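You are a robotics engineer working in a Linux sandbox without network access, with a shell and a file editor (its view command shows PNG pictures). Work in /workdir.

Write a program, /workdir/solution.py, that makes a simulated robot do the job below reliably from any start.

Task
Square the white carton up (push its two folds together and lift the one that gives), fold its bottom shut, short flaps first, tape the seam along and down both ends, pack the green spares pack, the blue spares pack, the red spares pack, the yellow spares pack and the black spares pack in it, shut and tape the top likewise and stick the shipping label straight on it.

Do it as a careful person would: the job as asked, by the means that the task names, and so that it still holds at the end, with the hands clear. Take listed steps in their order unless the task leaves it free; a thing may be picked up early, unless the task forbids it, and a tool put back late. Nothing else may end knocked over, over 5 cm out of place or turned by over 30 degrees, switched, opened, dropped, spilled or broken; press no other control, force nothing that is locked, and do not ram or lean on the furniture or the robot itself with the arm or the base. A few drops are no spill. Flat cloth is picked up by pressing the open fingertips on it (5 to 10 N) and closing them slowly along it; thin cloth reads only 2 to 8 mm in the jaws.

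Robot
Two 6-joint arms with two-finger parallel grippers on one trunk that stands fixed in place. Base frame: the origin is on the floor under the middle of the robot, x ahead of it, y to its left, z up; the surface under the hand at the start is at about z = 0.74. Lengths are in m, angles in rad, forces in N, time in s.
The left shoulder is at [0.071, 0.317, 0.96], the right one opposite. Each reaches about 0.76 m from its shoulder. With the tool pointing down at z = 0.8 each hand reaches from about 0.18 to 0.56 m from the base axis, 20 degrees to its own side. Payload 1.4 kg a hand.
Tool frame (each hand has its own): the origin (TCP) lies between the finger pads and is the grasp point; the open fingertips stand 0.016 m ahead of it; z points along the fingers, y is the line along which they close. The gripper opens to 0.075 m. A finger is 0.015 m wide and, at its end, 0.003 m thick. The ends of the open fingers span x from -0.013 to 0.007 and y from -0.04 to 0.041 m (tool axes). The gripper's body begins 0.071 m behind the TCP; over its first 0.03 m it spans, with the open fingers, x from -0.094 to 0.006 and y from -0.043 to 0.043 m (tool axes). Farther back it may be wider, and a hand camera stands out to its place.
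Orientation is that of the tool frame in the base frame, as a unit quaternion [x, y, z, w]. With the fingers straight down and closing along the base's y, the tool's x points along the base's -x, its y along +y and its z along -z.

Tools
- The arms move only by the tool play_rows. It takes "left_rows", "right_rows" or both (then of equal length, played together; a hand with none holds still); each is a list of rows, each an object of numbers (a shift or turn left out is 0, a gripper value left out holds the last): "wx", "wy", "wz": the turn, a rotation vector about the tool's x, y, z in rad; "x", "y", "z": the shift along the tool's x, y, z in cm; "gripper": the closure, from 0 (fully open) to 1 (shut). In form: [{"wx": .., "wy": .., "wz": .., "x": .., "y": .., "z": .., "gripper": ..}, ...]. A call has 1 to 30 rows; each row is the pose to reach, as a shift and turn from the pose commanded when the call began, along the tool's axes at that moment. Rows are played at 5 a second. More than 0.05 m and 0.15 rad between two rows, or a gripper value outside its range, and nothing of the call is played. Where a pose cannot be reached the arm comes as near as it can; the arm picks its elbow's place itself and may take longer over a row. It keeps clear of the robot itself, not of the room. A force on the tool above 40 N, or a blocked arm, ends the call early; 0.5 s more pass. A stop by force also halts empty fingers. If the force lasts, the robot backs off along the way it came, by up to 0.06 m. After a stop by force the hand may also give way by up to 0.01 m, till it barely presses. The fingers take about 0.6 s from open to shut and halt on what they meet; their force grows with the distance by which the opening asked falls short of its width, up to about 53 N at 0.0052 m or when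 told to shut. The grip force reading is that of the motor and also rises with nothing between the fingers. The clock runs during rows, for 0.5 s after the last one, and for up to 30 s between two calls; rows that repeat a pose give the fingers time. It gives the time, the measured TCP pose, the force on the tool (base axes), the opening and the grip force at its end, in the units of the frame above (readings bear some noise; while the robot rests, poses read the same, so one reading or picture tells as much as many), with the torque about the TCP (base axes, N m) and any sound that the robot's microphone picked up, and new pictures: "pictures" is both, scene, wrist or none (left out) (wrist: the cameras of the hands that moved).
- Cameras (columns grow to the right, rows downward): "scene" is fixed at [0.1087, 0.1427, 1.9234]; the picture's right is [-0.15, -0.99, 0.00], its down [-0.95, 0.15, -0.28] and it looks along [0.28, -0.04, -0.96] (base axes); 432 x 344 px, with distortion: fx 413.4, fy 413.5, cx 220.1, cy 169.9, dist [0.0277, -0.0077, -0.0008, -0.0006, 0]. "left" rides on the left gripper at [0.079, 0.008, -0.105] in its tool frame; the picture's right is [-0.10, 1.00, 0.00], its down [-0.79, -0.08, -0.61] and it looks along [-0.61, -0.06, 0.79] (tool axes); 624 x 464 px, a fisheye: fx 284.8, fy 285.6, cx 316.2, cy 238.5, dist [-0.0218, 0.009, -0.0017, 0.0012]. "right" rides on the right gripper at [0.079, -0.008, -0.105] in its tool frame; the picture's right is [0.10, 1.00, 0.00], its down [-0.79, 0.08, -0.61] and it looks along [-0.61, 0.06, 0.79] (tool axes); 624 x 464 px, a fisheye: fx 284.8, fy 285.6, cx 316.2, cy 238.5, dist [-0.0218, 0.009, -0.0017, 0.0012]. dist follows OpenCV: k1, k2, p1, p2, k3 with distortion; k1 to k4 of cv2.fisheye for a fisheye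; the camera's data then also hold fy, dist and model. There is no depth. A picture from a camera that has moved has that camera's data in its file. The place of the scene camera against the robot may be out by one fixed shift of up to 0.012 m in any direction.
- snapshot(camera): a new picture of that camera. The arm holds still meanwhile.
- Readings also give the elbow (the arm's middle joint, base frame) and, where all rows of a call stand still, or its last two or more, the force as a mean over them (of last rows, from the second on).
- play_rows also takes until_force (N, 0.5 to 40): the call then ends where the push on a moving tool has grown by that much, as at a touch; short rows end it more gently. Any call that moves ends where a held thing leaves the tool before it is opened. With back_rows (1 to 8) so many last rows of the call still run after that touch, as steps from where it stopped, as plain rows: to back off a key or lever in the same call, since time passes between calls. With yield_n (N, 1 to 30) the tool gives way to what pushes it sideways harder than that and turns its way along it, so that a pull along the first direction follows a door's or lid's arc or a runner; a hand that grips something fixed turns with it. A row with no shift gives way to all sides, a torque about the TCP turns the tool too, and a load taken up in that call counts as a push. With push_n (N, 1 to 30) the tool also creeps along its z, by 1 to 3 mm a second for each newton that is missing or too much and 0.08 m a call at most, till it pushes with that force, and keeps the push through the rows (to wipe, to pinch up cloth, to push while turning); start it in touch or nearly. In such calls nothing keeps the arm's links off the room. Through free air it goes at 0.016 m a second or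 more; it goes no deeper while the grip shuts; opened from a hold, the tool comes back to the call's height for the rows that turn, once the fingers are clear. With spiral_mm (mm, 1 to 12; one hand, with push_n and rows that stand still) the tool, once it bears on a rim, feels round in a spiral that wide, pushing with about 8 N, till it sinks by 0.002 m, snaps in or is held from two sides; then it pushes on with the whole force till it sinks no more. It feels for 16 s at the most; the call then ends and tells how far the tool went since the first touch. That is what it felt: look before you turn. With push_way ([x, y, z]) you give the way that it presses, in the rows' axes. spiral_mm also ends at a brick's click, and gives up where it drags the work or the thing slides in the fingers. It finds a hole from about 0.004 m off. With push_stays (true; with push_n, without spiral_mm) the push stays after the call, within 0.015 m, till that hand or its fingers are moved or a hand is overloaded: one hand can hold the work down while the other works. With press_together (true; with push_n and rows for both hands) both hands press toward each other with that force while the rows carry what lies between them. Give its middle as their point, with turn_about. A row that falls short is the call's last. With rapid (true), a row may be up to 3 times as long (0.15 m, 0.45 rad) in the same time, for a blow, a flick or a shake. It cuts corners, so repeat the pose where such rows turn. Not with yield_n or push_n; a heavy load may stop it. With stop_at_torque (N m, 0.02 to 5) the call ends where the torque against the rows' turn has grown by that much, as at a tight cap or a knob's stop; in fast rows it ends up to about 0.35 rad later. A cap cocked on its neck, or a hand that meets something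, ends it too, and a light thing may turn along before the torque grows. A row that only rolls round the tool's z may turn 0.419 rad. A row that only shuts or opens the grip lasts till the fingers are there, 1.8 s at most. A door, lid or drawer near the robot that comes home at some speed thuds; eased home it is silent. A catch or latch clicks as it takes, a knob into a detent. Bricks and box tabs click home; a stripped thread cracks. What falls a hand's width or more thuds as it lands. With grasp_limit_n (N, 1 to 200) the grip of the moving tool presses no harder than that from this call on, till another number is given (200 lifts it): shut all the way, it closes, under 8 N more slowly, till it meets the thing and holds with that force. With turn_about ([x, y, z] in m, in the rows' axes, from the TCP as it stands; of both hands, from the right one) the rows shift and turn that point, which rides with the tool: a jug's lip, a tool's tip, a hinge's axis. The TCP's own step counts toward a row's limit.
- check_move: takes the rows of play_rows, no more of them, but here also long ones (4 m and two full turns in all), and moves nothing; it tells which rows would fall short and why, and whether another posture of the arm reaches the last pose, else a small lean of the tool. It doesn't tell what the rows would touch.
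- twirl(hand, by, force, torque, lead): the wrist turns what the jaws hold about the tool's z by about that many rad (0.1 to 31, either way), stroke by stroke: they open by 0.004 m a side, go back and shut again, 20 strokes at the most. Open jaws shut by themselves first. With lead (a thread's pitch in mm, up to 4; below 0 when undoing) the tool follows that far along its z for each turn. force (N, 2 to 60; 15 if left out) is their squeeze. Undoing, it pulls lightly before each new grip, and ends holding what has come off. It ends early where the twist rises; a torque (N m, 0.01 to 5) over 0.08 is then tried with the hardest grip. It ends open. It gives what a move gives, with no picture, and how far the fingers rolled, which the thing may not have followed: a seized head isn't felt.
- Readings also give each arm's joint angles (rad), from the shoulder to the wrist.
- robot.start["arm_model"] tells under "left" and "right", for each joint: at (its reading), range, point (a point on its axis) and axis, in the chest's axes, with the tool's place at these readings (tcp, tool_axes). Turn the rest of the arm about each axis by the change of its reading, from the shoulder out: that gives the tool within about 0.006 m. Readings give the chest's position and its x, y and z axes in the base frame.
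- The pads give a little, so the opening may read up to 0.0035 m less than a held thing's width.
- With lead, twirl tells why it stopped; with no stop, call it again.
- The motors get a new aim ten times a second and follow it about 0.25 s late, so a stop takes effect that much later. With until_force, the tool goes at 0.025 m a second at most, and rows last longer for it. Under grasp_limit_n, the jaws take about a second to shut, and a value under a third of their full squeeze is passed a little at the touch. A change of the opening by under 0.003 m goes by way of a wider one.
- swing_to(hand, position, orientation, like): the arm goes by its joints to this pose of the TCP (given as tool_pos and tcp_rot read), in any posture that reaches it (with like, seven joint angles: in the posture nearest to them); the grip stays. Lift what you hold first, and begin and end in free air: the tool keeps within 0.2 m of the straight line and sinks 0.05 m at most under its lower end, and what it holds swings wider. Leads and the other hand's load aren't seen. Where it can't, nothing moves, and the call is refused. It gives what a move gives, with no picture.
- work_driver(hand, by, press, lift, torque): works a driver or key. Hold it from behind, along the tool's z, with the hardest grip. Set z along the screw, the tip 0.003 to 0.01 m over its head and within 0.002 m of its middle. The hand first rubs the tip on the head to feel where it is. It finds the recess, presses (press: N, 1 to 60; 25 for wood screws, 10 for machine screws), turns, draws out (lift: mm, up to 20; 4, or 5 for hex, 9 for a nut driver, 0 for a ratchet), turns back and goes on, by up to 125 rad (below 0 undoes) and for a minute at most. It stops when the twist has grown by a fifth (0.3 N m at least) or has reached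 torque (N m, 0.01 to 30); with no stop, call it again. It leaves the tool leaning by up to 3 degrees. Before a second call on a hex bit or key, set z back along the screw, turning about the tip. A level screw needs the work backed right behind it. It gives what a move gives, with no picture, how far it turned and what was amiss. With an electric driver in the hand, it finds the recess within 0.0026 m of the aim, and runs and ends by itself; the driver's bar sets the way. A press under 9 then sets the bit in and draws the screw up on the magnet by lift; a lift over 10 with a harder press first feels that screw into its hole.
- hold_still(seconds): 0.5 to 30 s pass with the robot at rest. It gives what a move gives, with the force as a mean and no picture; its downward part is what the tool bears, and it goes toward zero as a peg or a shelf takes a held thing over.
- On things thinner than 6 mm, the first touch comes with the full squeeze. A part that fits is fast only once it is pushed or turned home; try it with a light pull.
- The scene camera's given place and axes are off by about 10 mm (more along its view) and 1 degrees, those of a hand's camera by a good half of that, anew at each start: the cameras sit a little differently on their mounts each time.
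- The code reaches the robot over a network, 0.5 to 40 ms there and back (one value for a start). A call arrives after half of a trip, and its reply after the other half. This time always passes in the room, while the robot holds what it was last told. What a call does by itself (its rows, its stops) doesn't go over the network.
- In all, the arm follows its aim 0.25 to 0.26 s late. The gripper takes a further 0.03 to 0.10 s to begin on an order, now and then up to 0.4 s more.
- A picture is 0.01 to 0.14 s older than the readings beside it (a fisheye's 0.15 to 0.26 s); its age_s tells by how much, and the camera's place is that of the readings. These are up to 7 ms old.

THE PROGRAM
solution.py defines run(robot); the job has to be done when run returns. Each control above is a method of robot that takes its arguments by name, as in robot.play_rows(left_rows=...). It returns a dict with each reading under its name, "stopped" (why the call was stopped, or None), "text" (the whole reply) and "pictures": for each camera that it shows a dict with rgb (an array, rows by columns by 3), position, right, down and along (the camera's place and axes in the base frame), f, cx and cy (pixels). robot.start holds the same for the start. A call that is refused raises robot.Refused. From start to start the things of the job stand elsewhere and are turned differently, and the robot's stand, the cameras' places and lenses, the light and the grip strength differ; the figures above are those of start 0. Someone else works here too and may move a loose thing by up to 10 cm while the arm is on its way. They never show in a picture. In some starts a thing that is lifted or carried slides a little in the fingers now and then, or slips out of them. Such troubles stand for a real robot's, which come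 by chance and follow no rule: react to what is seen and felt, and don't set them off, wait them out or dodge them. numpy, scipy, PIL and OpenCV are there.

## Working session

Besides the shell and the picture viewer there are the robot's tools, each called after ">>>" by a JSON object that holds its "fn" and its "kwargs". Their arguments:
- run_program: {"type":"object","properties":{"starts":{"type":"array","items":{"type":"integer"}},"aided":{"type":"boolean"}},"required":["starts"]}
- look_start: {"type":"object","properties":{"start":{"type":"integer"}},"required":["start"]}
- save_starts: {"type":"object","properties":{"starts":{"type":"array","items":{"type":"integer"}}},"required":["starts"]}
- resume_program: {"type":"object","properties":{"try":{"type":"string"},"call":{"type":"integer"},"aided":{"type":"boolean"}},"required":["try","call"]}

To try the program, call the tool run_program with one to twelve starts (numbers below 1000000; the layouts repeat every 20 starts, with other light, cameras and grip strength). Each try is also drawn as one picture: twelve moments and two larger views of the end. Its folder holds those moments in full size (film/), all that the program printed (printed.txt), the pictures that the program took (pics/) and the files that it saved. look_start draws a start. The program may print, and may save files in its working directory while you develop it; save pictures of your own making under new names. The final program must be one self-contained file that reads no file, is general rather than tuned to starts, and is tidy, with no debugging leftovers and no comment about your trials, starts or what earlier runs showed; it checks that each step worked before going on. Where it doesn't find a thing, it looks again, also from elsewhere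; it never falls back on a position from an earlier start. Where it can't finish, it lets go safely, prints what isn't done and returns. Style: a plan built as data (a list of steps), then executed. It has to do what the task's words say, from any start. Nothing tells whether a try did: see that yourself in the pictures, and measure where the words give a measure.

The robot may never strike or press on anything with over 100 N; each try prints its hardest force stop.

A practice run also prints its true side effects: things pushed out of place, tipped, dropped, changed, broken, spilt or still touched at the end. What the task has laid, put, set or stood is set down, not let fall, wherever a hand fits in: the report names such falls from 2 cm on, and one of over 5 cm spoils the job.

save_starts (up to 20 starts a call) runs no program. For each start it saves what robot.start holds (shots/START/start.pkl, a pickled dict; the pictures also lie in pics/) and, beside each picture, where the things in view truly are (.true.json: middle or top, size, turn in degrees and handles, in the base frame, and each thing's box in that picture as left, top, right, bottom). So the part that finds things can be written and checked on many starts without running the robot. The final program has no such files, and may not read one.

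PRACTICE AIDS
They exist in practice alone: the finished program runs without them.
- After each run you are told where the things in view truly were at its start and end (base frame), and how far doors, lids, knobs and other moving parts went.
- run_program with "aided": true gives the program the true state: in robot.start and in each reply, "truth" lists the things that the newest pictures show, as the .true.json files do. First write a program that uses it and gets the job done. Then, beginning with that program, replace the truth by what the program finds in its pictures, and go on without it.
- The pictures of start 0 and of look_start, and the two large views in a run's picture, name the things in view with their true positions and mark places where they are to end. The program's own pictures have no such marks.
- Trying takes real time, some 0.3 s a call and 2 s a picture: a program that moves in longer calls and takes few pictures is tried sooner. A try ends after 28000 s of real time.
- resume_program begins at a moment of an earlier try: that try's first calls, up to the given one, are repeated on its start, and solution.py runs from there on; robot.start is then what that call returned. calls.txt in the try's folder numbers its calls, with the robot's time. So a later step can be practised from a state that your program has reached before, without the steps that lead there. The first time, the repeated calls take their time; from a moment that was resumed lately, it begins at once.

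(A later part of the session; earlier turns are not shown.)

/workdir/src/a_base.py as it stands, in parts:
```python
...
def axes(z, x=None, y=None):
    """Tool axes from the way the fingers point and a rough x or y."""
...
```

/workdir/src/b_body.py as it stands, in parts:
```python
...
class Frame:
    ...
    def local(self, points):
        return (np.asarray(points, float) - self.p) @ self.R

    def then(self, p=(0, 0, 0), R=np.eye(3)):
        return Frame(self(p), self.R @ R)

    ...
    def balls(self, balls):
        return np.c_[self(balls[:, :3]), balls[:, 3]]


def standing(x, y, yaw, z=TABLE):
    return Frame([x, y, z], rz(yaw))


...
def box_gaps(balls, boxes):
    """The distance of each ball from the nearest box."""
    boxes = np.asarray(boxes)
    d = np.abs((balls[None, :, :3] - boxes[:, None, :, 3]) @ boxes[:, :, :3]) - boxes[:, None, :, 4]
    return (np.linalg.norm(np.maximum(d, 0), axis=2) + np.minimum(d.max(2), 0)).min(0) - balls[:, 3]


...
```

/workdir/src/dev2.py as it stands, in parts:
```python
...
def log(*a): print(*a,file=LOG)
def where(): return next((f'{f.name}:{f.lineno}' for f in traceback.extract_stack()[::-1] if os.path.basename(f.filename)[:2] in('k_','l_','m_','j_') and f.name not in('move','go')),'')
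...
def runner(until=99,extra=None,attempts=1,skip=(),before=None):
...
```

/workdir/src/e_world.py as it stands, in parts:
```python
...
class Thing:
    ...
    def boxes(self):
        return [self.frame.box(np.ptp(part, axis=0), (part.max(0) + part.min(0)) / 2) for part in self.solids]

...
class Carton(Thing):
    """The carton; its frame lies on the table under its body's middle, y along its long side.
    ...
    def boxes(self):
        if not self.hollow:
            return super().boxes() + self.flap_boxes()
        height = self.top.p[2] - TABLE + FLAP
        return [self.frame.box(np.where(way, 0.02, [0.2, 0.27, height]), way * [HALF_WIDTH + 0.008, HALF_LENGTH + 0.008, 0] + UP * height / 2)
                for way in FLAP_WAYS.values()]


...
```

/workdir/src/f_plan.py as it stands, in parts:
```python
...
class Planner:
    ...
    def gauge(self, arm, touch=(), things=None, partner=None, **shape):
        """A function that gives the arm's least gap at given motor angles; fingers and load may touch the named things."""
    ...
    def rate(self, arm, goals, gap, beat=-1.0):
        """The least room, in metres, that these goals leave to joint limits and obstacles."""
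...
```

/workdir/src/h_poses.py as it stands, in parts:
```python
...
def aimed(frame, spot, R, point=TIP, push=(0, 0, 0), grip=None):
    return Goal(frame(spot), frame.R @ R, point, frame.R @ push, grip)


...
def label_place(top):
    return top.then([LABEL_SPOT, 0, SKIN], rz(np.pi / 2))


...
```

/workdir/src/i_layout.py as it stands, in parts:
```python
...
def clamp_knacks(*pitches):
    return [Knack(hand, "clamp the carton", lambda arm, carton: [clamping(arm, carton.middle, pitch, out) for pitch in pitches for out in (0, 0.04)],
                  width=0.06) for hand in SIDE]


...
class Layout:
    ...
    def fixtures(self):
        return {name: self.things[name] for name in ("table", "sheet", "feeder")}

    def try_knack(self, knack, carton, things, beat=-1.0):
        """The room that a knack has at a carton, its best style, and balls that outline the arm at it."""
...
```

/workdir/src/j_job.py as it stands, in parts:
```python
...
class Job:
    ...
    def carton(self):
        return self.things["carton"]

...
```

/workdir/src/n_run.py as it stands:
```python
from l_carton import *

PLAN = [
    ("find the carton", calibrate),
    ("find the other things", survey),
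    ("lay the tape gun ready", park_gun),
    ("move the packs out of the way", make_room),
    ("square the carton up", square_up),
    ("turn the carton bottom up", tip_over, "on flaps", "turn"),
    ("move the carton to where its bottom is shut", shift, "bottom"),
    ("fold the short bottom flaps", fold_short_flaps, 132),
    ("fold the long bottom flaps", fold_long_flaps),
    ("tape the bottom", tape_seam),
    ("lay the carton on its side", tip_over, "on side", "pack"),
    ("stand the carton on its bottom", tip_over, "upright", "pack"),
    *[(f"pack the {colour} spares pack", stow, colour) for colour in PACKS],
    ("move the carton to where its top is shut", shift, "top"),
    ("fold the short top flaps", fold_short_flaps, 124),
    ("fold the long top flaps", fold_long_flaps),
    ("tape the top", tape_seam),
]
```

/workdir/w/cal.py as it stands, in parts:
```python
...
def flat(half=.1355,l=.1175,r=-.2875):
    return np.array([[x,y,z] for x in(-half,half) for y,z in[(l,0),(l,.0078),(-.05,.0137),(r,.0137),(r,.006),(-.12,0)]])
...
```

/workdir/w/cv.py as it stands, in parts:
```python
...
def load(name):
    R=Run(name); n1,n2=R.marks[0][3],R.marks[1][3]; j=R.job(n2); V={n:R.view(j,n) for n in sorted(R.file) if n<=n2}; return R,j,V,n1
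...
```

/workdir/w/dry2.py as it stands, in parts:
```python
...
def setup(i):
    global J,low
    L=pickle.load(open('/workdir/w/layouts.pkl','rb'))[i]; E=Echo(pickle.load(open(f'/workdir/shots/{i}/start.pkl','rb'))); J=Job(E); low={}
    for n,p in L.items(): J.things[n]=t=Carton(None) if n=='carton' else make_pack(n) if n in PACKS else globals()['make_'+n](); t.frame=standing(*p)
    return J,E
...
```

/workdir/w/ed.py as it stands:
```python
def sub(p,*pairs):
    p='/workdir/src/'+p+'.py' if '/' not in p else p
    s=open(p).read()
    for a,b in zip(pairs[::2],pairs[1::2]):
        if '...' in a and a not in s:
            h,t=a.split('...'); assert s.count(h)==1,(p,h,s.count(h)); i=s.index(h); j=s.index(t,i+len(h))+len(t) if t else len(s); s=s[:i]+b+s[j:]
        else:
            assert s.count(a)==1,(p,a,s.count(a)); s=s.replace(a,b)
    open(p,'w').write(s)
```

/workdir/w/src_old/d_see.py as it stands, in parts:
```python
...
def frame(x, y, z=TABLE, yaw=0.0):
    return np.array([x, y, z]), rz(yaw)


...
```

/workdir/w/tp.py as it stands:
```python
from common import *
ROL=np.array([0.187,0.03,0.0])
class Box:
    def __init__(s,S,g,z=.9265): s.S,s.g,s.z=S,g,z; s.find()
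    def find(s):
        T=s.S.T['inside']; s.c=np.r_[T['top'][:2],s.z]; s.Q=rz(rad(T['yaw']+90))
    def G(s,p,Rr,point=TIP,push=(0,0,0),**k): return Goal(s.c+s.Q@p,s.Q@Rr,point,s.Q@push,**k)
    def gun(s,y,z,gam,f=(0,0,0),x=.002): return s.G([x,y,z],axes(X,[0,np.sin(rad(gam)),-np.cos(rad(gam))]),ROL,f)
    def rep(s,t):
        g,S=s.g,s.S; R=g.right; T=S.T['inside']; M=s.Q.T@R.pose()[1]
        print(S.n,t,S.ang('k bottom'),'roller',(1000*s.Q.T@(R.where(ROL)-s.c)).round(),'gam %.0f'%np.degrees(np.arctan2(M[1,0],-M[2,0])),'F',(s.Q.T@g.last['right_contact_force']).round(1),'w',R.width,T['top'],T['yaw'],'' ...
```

View /workdir/runs/078_start33/film.png

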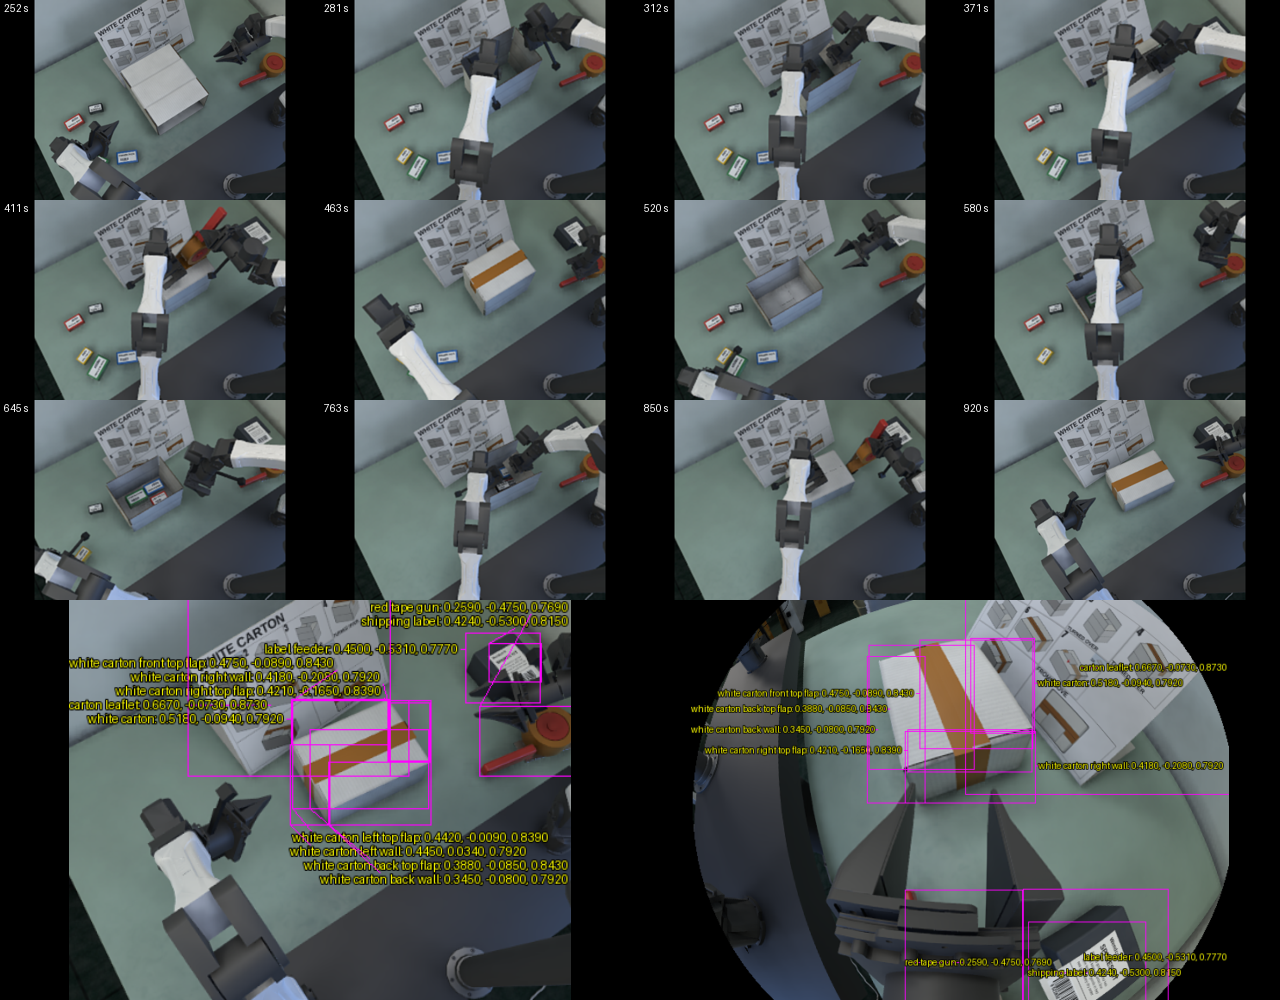

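```bash
cd /workdir; ls runs/078_start33/pics | grep png | tr '\n' ' '; cat w/rp.py
```

```text
254_right.png 259_right.png 289_left.png 290_right.png 293_left.png 294_right.png 300_left.png 301_right.png 305_left.png 306_right.png 312_left.png 313_right.png 318_left.png 326_right.png 338_left.png 345_right.png 357_left.png 364_right.png 376_left.png 383_right.png 386_right.png 391_right.png 401_left.png 412_left.png 419_right.png 430_left.png 431_right.png 440_left.png 441_right.png 451_left.png 452_right.png 482_right.png 486_right.png 515_left.png 516_right.png """offline replay of a run's views"""
import sys; sys.path[:0]=['/workdir/src','/workdir/w']
from dev2 import *
import json
class Run:
    def __init__(s,name):
        s.d=d=sorted(glob.glob(f'/workdir/runs/{name}*'))[-1]; s.log=pickle.load(open(d+'/log.pkl','rb')); s.marks=pickle.load(open(d+'/job.pkl','rb'))
        snaps=[e for e in s.log if e[1]=='snapshot']; fs=sorted(glob.glob(d+'/pics/*.png'),key=lambda f:int(os.path.basename(f).split('_')[0]))[-len(snaps):]
        s.file={e[0]:f for e,f in zip(snaps,fs)}; s.hand={e[0]:e[2]['camera'] for e in snaps}
    def job(s,n):
        m=[m for m in s.marks if m[3]<=n] or s.marks[:1]; j=pickle.loads(m[-1][2]); j.rig.robot=s; return j
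    def truth(s,n):
        class R: start={'truth':[t for e in s.log if e[0]<=n for t in e[3].get('truth',[])]}; Refused=None
        return {**s.marks[0][4],**Spy(R).T}
    def snapshot(s,camera): return {'pictures':{camera:s.pic}}
    def view(s,j,n):
        j.rig.note([e[3] for e in s.log if e[0]<=n and 'clock' in e[3] and 'left_tool_pos' in e[3]][-1]); f=s.file[n]
        s.pic=json.load(open(f[:-4]+'.json')); s.pic['rgb']=cv2.imread(f)[...,::-1]; s.pic.setdefault('f',s.pic.get('fx')); s.n=n; j.rig.settled=True
        return j.eyes.view(getattr(j,s.hand[n]))
def wire(im,v,corners,col):
    for a,b in corners[v.silhouette(corners)]: cv2.polylines(im,[np.int32(v.pixels(np.linspace(a,b,12))*8)],0,col,1,cv2.LINE_AA,3)
def bgr(v): return np.ascontiguousarray(v.rgb[...,::-1])
def out(ims,cols=2,sc=.8):
    ims=[cv2.resize(i if i.ndim==3 else cv2.cvtColor(i,8),None,fx=sc,fy=sc,interpolation=cv2.INTER_AREA) for i in ims]
    while len(ims)%cols: ims.append(ims[0]*0)
    cv2.imwrite('/workdir/w/a.png',np.vstack([np.hstack(ims[i:i+cols]) for i in range(0,len(ims),cols)]))
def true_pack(T,c): p=make_pack(c); p.frame=standing(*T[c]['centre'][:2],rad(T[c]['yaw'])); return p
def showfit(j,V):
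    ims=[]; C=j.carton
    filled=[corners_of(box,0.012) for name,thing in j.things.items() if name!='table' for box in thing.boxes()]
    tt=j.things["table"].frame(block([*(TABLE_SIZE - 0.08), 0], [*TABLE_SIZE / 2, 0]))
    for v in V:
        im=bgr(v); o=C.outlines[0]
        ins=v.cover(C.frame(C.solids[0]))&v.clear
        if C.raised(): ins&=~v.cover(np.vstack(C.raised()))
        bes=v.cover(tt)&v.cover(C.frame(resting((0.5,0.7,0.3))))&~v.cover(*filled)&v.clear
        im[(ins&(v.maps['table']>200))>0]=(0,255,0); im[(bes&(v.maps['wall']>200))>0]=(255,0,255)
        wire(im,v,C.frame(o[0]),(0,0,255)); e,r=v.edges(C.frame,o,6)
        for u in v.pixels(v.p+r@v.R.T): cv2.circle(im,np.int32(u+.5).tolist(),1,(255,255,0),-1)
        ims.append(im)
    return ims
```

```bash
cd /workdir; python - <<'E'
import cv2,numpy as np
d='runs/078_start33/pics/'
ims=[cv2.resize(cv2.imread(d+f+'.png')[10:230,190:450],None,fx=2,fy=2,interpolation=cv2.INTER_CUBIC) for f in('289_left','515_left')]
cv2.imwrite('w/a.png',np.hstack(ims))
E
```

```text
(no output)
```

View /workdir/w/a.png

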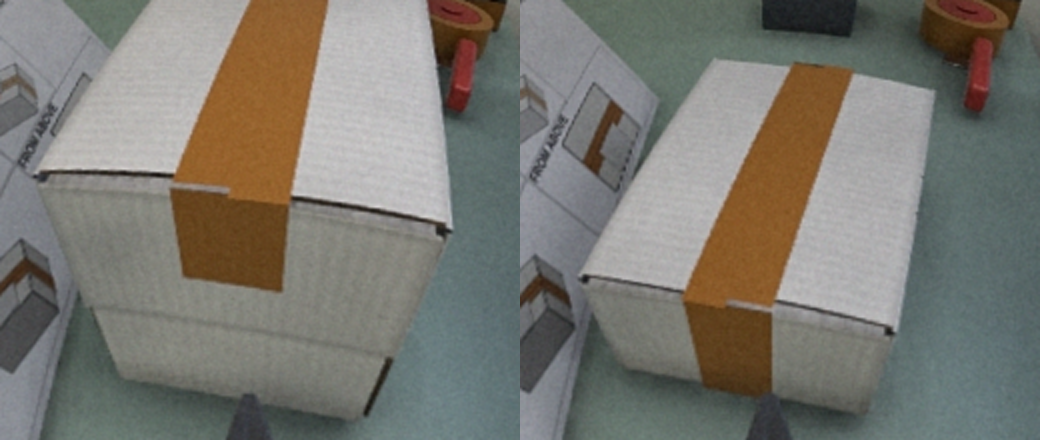

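```bash
cd /workdir; python - <<'E'
import pickle
print([(k,r['heard']) for k,name,kw,r in pickle.load(open('/workdir/runs/078_start33/log.pkl','rb')) if r.get('heard')])
E
cat > solution.py <<'E'
import sys; sys.path.insert(0,'/workdir/src')
from dev2 import *
def before(S,job):
    play=Rig.play
    def fine(g,paths,**k):
        if where()=='tape_seam:209' and g.right in paths:
            P=paths[g.right]
            for i in range(0,len(P),2):
                play(g,{g.right:P[i:i+2]},**k); a=g.right
                print(i,(job.carton.top.local(a.where(a.goal.point))*1000).round().astype(int),np.round(g.last['right_torque'],1)[0],g.last.get('heard',''))
        else: play(g,paths,**k)
    Rig.play=fine
run=runner(attempts=1,before=before)
E
```

```text
[(223, 'rip, rip, rip'), (224, 'rip, rip'), (227, 'rip, rip, rip'), (231, 'rip, rip'), (232, 'rip'), (235, 'snap'), (436, 'rip'), (437, 'rip, snap, rip, rip, rip, rip, rip'), (438, 'rip'), (441, 'rip, rip, rip'), (445, 'rip, rip'), (446, 'rip, snap, rip'), (449, 'snap')]
```

>>> {"fn": "resume_program", "kwargs": {"try": "078_start33", "call": 423, "aided": true}}

```text
start 33: the program ran to its end; ended at 932 s after 56 calls; force stops 0; side effects: none; picture: runs/079_start33/film.png
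truly, at the start (base frame, m): white carton middle [0.348, 0.044, 0.742], turned -70.0 degrees; spares pack middle [0.398, 0.254, 0.76], turned 84.0 degrees; white carton inside top [0.306, 0.029, 0.828], turned -70.0 degrees; spares pack middle [0.274, 0.279, 0.756], turned -115.0 degrees; spares pack middle [0.511, 0.389, 0.753], turned 78.0 degrees; spares pack middle [0.374, 0.421, 0.755], turned 114.0 degrees; spares pack middle [0.534, 0.289, 0.752], turned 71.0 degrees; shipping label middle [0.424, -0.53, 0.815], turned -91.0 degrees; white carton front bottom flap middle [0.259, 0.012, 0.742], turned to 0.0 degrees (shut 90.0, open 0.0); white carton left bottom flap middle [0.251, 0.047, 0.749], turned to 0.0 degrees (shut 90.0, open 0.0); white carton back bottom flap middle [0.317, -0.148, 0.752], turned to 0.0 degrees (shut 90.0, open 0.0); white carton left wall middle [0.336, 0.077, 0.749], turned to 2.0 degrees (shut 90.0, open 0.0); white carton back wall middle [0.405, -0.116, 0.752], turned to 178.0 degrees (shut 90.0, open 0.0); white carton front top flap middle [0.436, 0.076, 0.742], turned to 0.0 degrees (shut 90.0, open 0.0); white carton left top flap middle [0.42, 0.108, 0.749], turned to 0.0 degrees (shut 90.0, open 0.0); white carton back top flap middle [0.494, -0.084, 0.752], turned to 0.0 degrees (shut 90.0, open 0.0)
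truly, at the end (base frame, m): white carton middle [0.519, -0.096, 0.792], turned -96.0 degrees; shipping label middle [0.424, -0.53, 0.815], turned -91.0 degrees; white carton right top flap middle [0.422, -0.168, 0.839], turned to 90.0 degrees (shut 90.0, open 0.0); white carton left top flap middle [0.443, -0.012, 0.839], turned to 90.0 degrees (shut 90.0, open 0.0); white carton right wall middle [0.419, -0.211, 0.792], turned to 87.9 degrees (shut 90.0, open 0.0); white carton left wall middle [0.446, 0.031, 0.792], turned to 87.9 degrees (shut 90.0, open 0.0); white carton back top flap middle [0.389, -0.088, 0.843], turned to 90.3 degrees (shut 90.0, open 0.0); white carton front top flap middle [0.476, -0.092, 0.843], turned to 90.2 degrees (shut 90.0, open 0.0); red tape gun middle [0.262, -0.469, 0.769], turned -100.0 degrees; white carton back wall middle [0.346, -0.083, 0.792], turned to 92.1 degrees (shut 90.0, open 0.0); label feeder middle [0.45, -0.531, 0.777], turned -91.0 degrees; carton leaflet middle [0.667, -0.073, 0.873], turned -86.0 degrees
truly, parts that move: white carton front bottom flap turns from 90 (shut) to 0 (open) degrees: 0 at the start, 0 to 90.3 on the way, 90 at the end; white carton left bottom flap turns from 90 (shut) to 0 (open) degrees: 0 at the start, 0 to 90 on the way, 89.7 at the end; white carton back bottom flap turns from 90 (shut) to 0 (open) degrees: 0 at the start, 0 to 90.3 on the way, 90 at the end; white carton left wall turns from 90 (shut) to 0 (open) degrees: 2 at the start, 2 to 87.9 on the way, 87.9 at the end; white carton back wall turns from 90 (shut) to 0 (open) degrees: 178 at the start, 92.1 to 178 on the way, 92.1 at the end; white carton front top flap turns from 90 (shut) to 0 (open) degrees: 0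 at the start, -0.8 to 90.3 on the way, 90.2 at the end; white carton left top flap turns from 90 (shut) to 0 (open) degrees: 0 at the start, -0.3 to 123.9 on the way, 90 at the end; white carton back top flap turns from 90 (shut) to 0 (open) degrees: 0 at the start, 0 to 90.3 on the way, 90.3 at the end
0 [ 5 99 15] -0.8 
2 [  3 107  15] -0.8 
4 [  5 116  16] -0.8 rip
6 [  4 119  17] -0.7 
8 [  3 118  19] 0.0 
10 [  0 120  23] 0.3 
12 [ -2 130  21] 0.3 
14 [ -1 138  21] 0.3 
16 [ -1 143  15] 0.2 
18 [ -1 143   5] 0.3 
20 [ -1 141  -7] 0.2 
22 [  0 145 -12] 0.2 
24 [ -3 136 -17] 0.6 
26 [ -2 134 -20] 0.8 rip
28 [ -1 134 -28] 0.8 
30 [ -1 134 -35] 0.8 rip
32 [ -1 134 -43] 0.8 
34 [ -1 134 -51] 0.8 snap, rip
36 [ -1 134 -58] 0.8 rip
38 [ -1 134 -63] 0.8 
40 [ -2 145 -60] 0.3 
20#479 t 932.2 real 130
```

```bash
cd /workdir; cat w/exp_label.py; cat runs/051*/printed.txt | cut -c1-220 | head -40; python - <<'E'
import pickle,numpy as np,glob,json
np.set_printoptions(precision=2,suppress=True)
for i,L in pickle.load(open('w/layouts.pkl','rb')).items(): print(i,*[f'{n} {L[n][0]:.2f} {L[n][1]:.2f} {np.degrees(L[n][2]):.0f};' for n in('gun','feeder','sheet','table','carton')])
E
```

```text
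import sys; sys.path.insert(0,'/workdir/w')
from tp import *
@session
def run(S,g):
    L,R=g.arms; B=Box(S,g)
    def rep(t):
        T=S.T['shipping label']; print(S.n,t,(1000*B.Q.T@(T['centre']-B.c)).round(),T['yaw']-S.T['inside']['yaw'],T['tilt'],T['foot_top_z'],T['n']==S.n,S.T['inside']['top'],'R',(1000*B.Q.T@(R.where()-B.c)).round(),g.last['right_contact_force'],R.width)
    def P(y,z,t=27,**k): return B.G([y,.02,z+.002],ry(rad(t))@rz(rad(25))@axes(X,-Y),**k)
    def W(y,z,f=0,x=-.04,**k): return B.G([y,.02,z+.002],inward(L,175,30,-1),push=-UP*f,**k)
    g.move({R:P(-.12,.10),L:W(.02,.05).but(Y*.15,grip=1)},by_joints=True)
    for y,z in ((-.02,.075),(-.025,.05),(-.035,.025),(-.041,.006)):
        g.move({R:P(y,z)},speed=.05,rest=1); rep('down')
    g.snap('left')
    g.move({L:[W(.02,.03),W(.02,0),W(.02,0,6)]},speed=.07); rep('pin')
    g.move({R:P(-.041,.010,grip=.85)},rest=2); rep('open'); g.snap('right')
    g.move({R:P(-.08,.012)},speed=.02); rep('out'); g.move({R:P(-.2,.05)}); rep('away')
    g.move({L:W(-.05,0,6)},speed=.04); rep('wiped')
    g.move({L:[W(-.05,.04),W(0,.08).but(Y*.02)]},speed=.08,rest=2); rep('free'); g.snap('left','scene')
{'name': 'label feeder', 'centre': [0.644, -0.43, 0.777], 'size': [0.12, 0.118, 0.075], 'yaw': -126.0, 'tilt': 0, 'foot_top_z': [0.74, 0.815], 'n': 168}
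#169 t=266.9 at r [ 0.589 -0.391  0.814] err [0.2 0.1 1.1] [ 0.1 -0.4  0.1] F [-2.7, 0.8, 2.3] w 0.0305 m 0.40
#171 t=267.8 shut r [ 0.592 -0.392  0.82 ] err [ 3.2 -1.   7.3] [-0.9 -1.4  0.3] F [-4.8, 2.1, 4.0] w 0.0002 m 0.40
    shipping label {'centre': [0.625, -0.416, 0.823], 'yaw': -125.0, 'tilt': 0} 
#172 t=269.2 pull r [ 0.577 -0.381  0.823] err [1.3 0.5 3. ] [-0.3 -0.8 -0.1] F [2.1, -0.8, -3.7] w 0.0002 m 0.39
    shipping label {'centre': [0.609, -0.408, 0.823], 'yaw': -126.0, 'tilt': 1} 
#173 t=271.2 pull r [ 0.552 -0.364  0.83 ] err [-0.1 -0.1 -0.4] [-0.1  0.  -0.1] F [2.0, -1.3, -3.1] w 0.0002 m 0.36
    shipping label {'centre': [0.583, -0.391, 0.827], 'yaw': -126.0, 'tilt': 10} 
#175 t=273.3 pull r [ 0.543 -0.358  0.864] err [-0.4 -0.4 -1. ] [-0.  -0.2 -0.1] F [3.1, 0.0, -3.0] w 0.0002 m 0.50
    shipping label {'centre': [0.57, -0.382, 0.844], 'yaw': -126.0, 'tilt': 33} 
#176 t=278.1 pull r [ 0.545 -0.358  0.985] err [ 1.2 -0.4  0.1] [-0.  -0.2 -0.1] F [-0.6, -0.2, -2.6] w 0.0002 m 0.72
    shipping label {'centre': [0.569, -0.379, 0.96], 'yaw': -126.0, 'tilt': 39} 
{'name': 'shipping label', 'centre': [0.569, -0.379, 0.96], 'size': [0.076, 0.114, 0.0], 'yaw': -126.0, 'tilt': 39, 'foot_top_z': [0.927, 0.993], 'n': 177}
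real 14
0 gun 0.38 -0.27 3; feeder 0.62 -0.41 -36; sheet 0.72 0.05 2; table 0.25 -0.57 0; carton 0.36 0.15 18;
1 gun 0.27 -0.37 3; feeder 0.52 -0.53 -27; sheet 0.60 0.00 -5; table 0.14 -0.68 -2; carton 0.26 0.05 1;
2 gun 0.27 -0.17 1; feeder 0.35 -0.32 1; sheet 0.64 0.10 -0; table 0.15 -0.47 0; carton 0.32 0.28 20;
3 gun 0.27 -0.23 3; feeder 0.41 -0.40 -19; sheet 0.60 0.07 -2; table 0.15 -0.53 0; carton 0.35 0.19 0;
5 gun 0.32 -0.27 1; feeder 0.39 -0.43 10; sheet 0.68 0.03 1; table 0.20 -0.58 0; carton 0.36 0.13 -12;
6 gun 0.33 -0.22 3; feeder 0.53 -0.37 -31; sheet 0.69 0.10 -0; table 0.20 -0.53 0; carton 0.40 0.21 19;
7 gun 0.43 -0.28 2; feeder 0.54 -0.44 1; sheet 0.78 0.09 -3; table 0.30 -0.58 0; carton 0.45 0.14 2;
8 gun 0.43 -0.22 2; feeder 0.60 -0.35 0; sheet 0.79 0.10 1; table 0.30 -0.52 0; carton 0.50 0.19 1;
9 gun 0.32 -0.17 1; feeder 0.47 -0.35 20; sheet 0.62 0.03 -10; table 0.20 -0.47 0; carton 0.34 0.23 -2;
```

```bash
cd /workdir; python - <<'E'
import sys; sys.path.insert(0,'w')
from ed import sub
sub('h_poses','TURN_PITCH, SLIDE_PITCH = 113, 150','TURN_PITCH, SLIDE_PITCH = 113, 160',
'LABEL_SPOT, LABEL_PINCH = -0.046, -0.041','''LABEL_SPOT, LABEL_PINCH = -0.042, -0.041

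# The way of the fingertips that hold the label: along it and over it, from where they are when it lies flat.
LABEL_REACH = [(-0.036, 0.004), (0, -0.002)]
LABEL_PEEL = [(-0.016, 0.005), (-0.046, 0.015), (-0.056, 0.05), (-0.04, 0.13)]
LABEL_LAY = [(0.021, 0.12), (0.021, 0.075), (0.016, 0.05), (0.006, 0.025), (0, 0.006)]''',
'def label_holding(...','''def offered_label(feeder):
    return feeder.frame.then(UP * FEEDER_TOP)


def label_holding(frame, way, tilt, slew, camera, grip=None):
    """The right fingertips above and below the near end of a label that lies in this frame."""
    R = ry(rad(tilt)) @ rz(rad(slew)) @ axes(X, -Y * camera)
    return [aimed(frame, [LABEL_PINCH + along, 0, up], R, grip=grip) for along, up in way]
''')
E
cd w; cat > t1.py <<'E'
from dry2 import *
def f(i):
    J,E=setup(i); P=J.planner; R=J.right; o=f'{i}: peel'
    fx=J.layout.fixtures(); F=offered_label(J.things['feeder']); ok=[]
    gap=P.gauge(R,['feeder'],fx,(),width=.03)
    for slew,cam in product(range(-75,76,15),(1,-1)):
        if abs(slew)>45 and cam*slew<0: continue
        r,t=max((min(P.rate(R,label_holding(F,LABEL_REACH+LABEL_PEEL[1:],t,slew,cam),gap),.015),-t) for t in(25,35,45))
        if r>.008: ok.append((slew,cam)); o+=f' {slew}{"+-"[cam<0]}{-t if t<-25 else ""}'
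    gun=J.things['gun'].boxes(); o+='\n    '
    for yaw in(0,-15,-30):
      best=(-1,)
      for x,y in product((.36,.4,.44,.48),(0,.04,.08,.12,.16)):
        c=Carton(standing(x,y,rad(yaw)),'upright',shut=90)
        if box_gaps(c.frame.balls(c.balls()),gun+[b for t in fx.values() for b in t.boxes()]).min()<.025: continue
        cl=min(J.layout.try_knack(k,c,fx)[0] for k in clamp_knacks(SLIDE_PITCH))
        gap=P.gauge(R,['carton'],{**fx,'carton':c},(),width=.01)
        for s in ok:
            r=P.rate(R,label_holding(label_place(c.top),LABEL_LAY[::4],27,*s),gap)
            if min(r,cl,.015)>best[0]: best=(min(r,cl,.015),x,y,s,round(r*1000),round(cl*1000))
      o+=f' {yaw}:{best[1:]}'
    return o
from multiprocessing import Pool
for r in Pool(2).imap(f,[0,1,2,3,5,6,7,8,9]): print(r)
E
python t1.py
```

```text
0: peel -30+ -15+ 0+ 0- 15+ 15- 30+ 30- 45+ 45- 60+ 75+45
     0:(0.36, 0, (0, -1), 18, 23) -15:(0.48, 0, (-15, 1), 14, 9) -30:(0.44, 0, (-30, 1), 5, -50)
1: peel -45+ -45- -30+ -30- -15+ -15- 0+ 0- 15+ 15- 30+ 30- 45+
     0:(0.36, 0, (-15, -1), 15, 23) -15:(0.44, 0, (-45, -1), 11, 8) -30:(0.44, 0, (-45, 1), 4, -50)
2: peel -45+45
     0:(0.48, 0.08, (-45, 1), 15, 15) -15:(0.48, 0.08, (-45, 1), 15, -26) -30:(0.44, 0.08, (-45, 1), 11, -80)
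3: peel -45+ -30+ -15+45 0+45 15-45
     0:(0.44, 0.04, (-45, 1), 15, 23) -15:(0.44, 0.04, (-45, 1), 4, -14) -30:(0.44, 0.04, (-45, 1), 8, -67)
5: peel -15-45
     0:(0.36, 0, (-15, -1), 15, 23) -15:(0.48, 0, (-15, -1), 15, 9) -30:(0.44, 0, (-15, -1), 15, -50)
6: peel -30+ -15+ 0+ 0- 15+ 15-35 30+35 30-35 45+35 45- 60+35 75+45
     0:(0.36, 0.04, (0, -1), 18, 23) -15:(0.48, 0.04, (-30, 1), 5, -10) -30:(0.44, 0.04, (-30, 1), 5, -67)
7: peel -75- -60- -45+ -45- -30+ -30- -15+ -15- 0+ 0-
     0:(0.36, 0, (-15, -1), 15, 23) -15:(0.48, 0, (-60, -1), 24, 9) -30:(0.44, 0, (-75, -1), 11, -50)
8: peel -60- -45+ -45- -30+ -30- -15+ -15- 0+ 0- 15+ 15-
     0:(0.36, 0, (-15, -1), 15, 23) -15:(0.44, 0, (-60, -1), 10, 8) -30:(0.44, 0, (-60, -1), 14, -50)
9: peel -75-45 -60-45 -45+45 -45-45 -30+45 -30-45
     0:(0.44, 0.08, (-60, -1), 25, 23) -15:(0.48, 0.08, (-75, -1), 25, -26) -30:(0.44, 0.12, (-75, -1), -52, -92)
```

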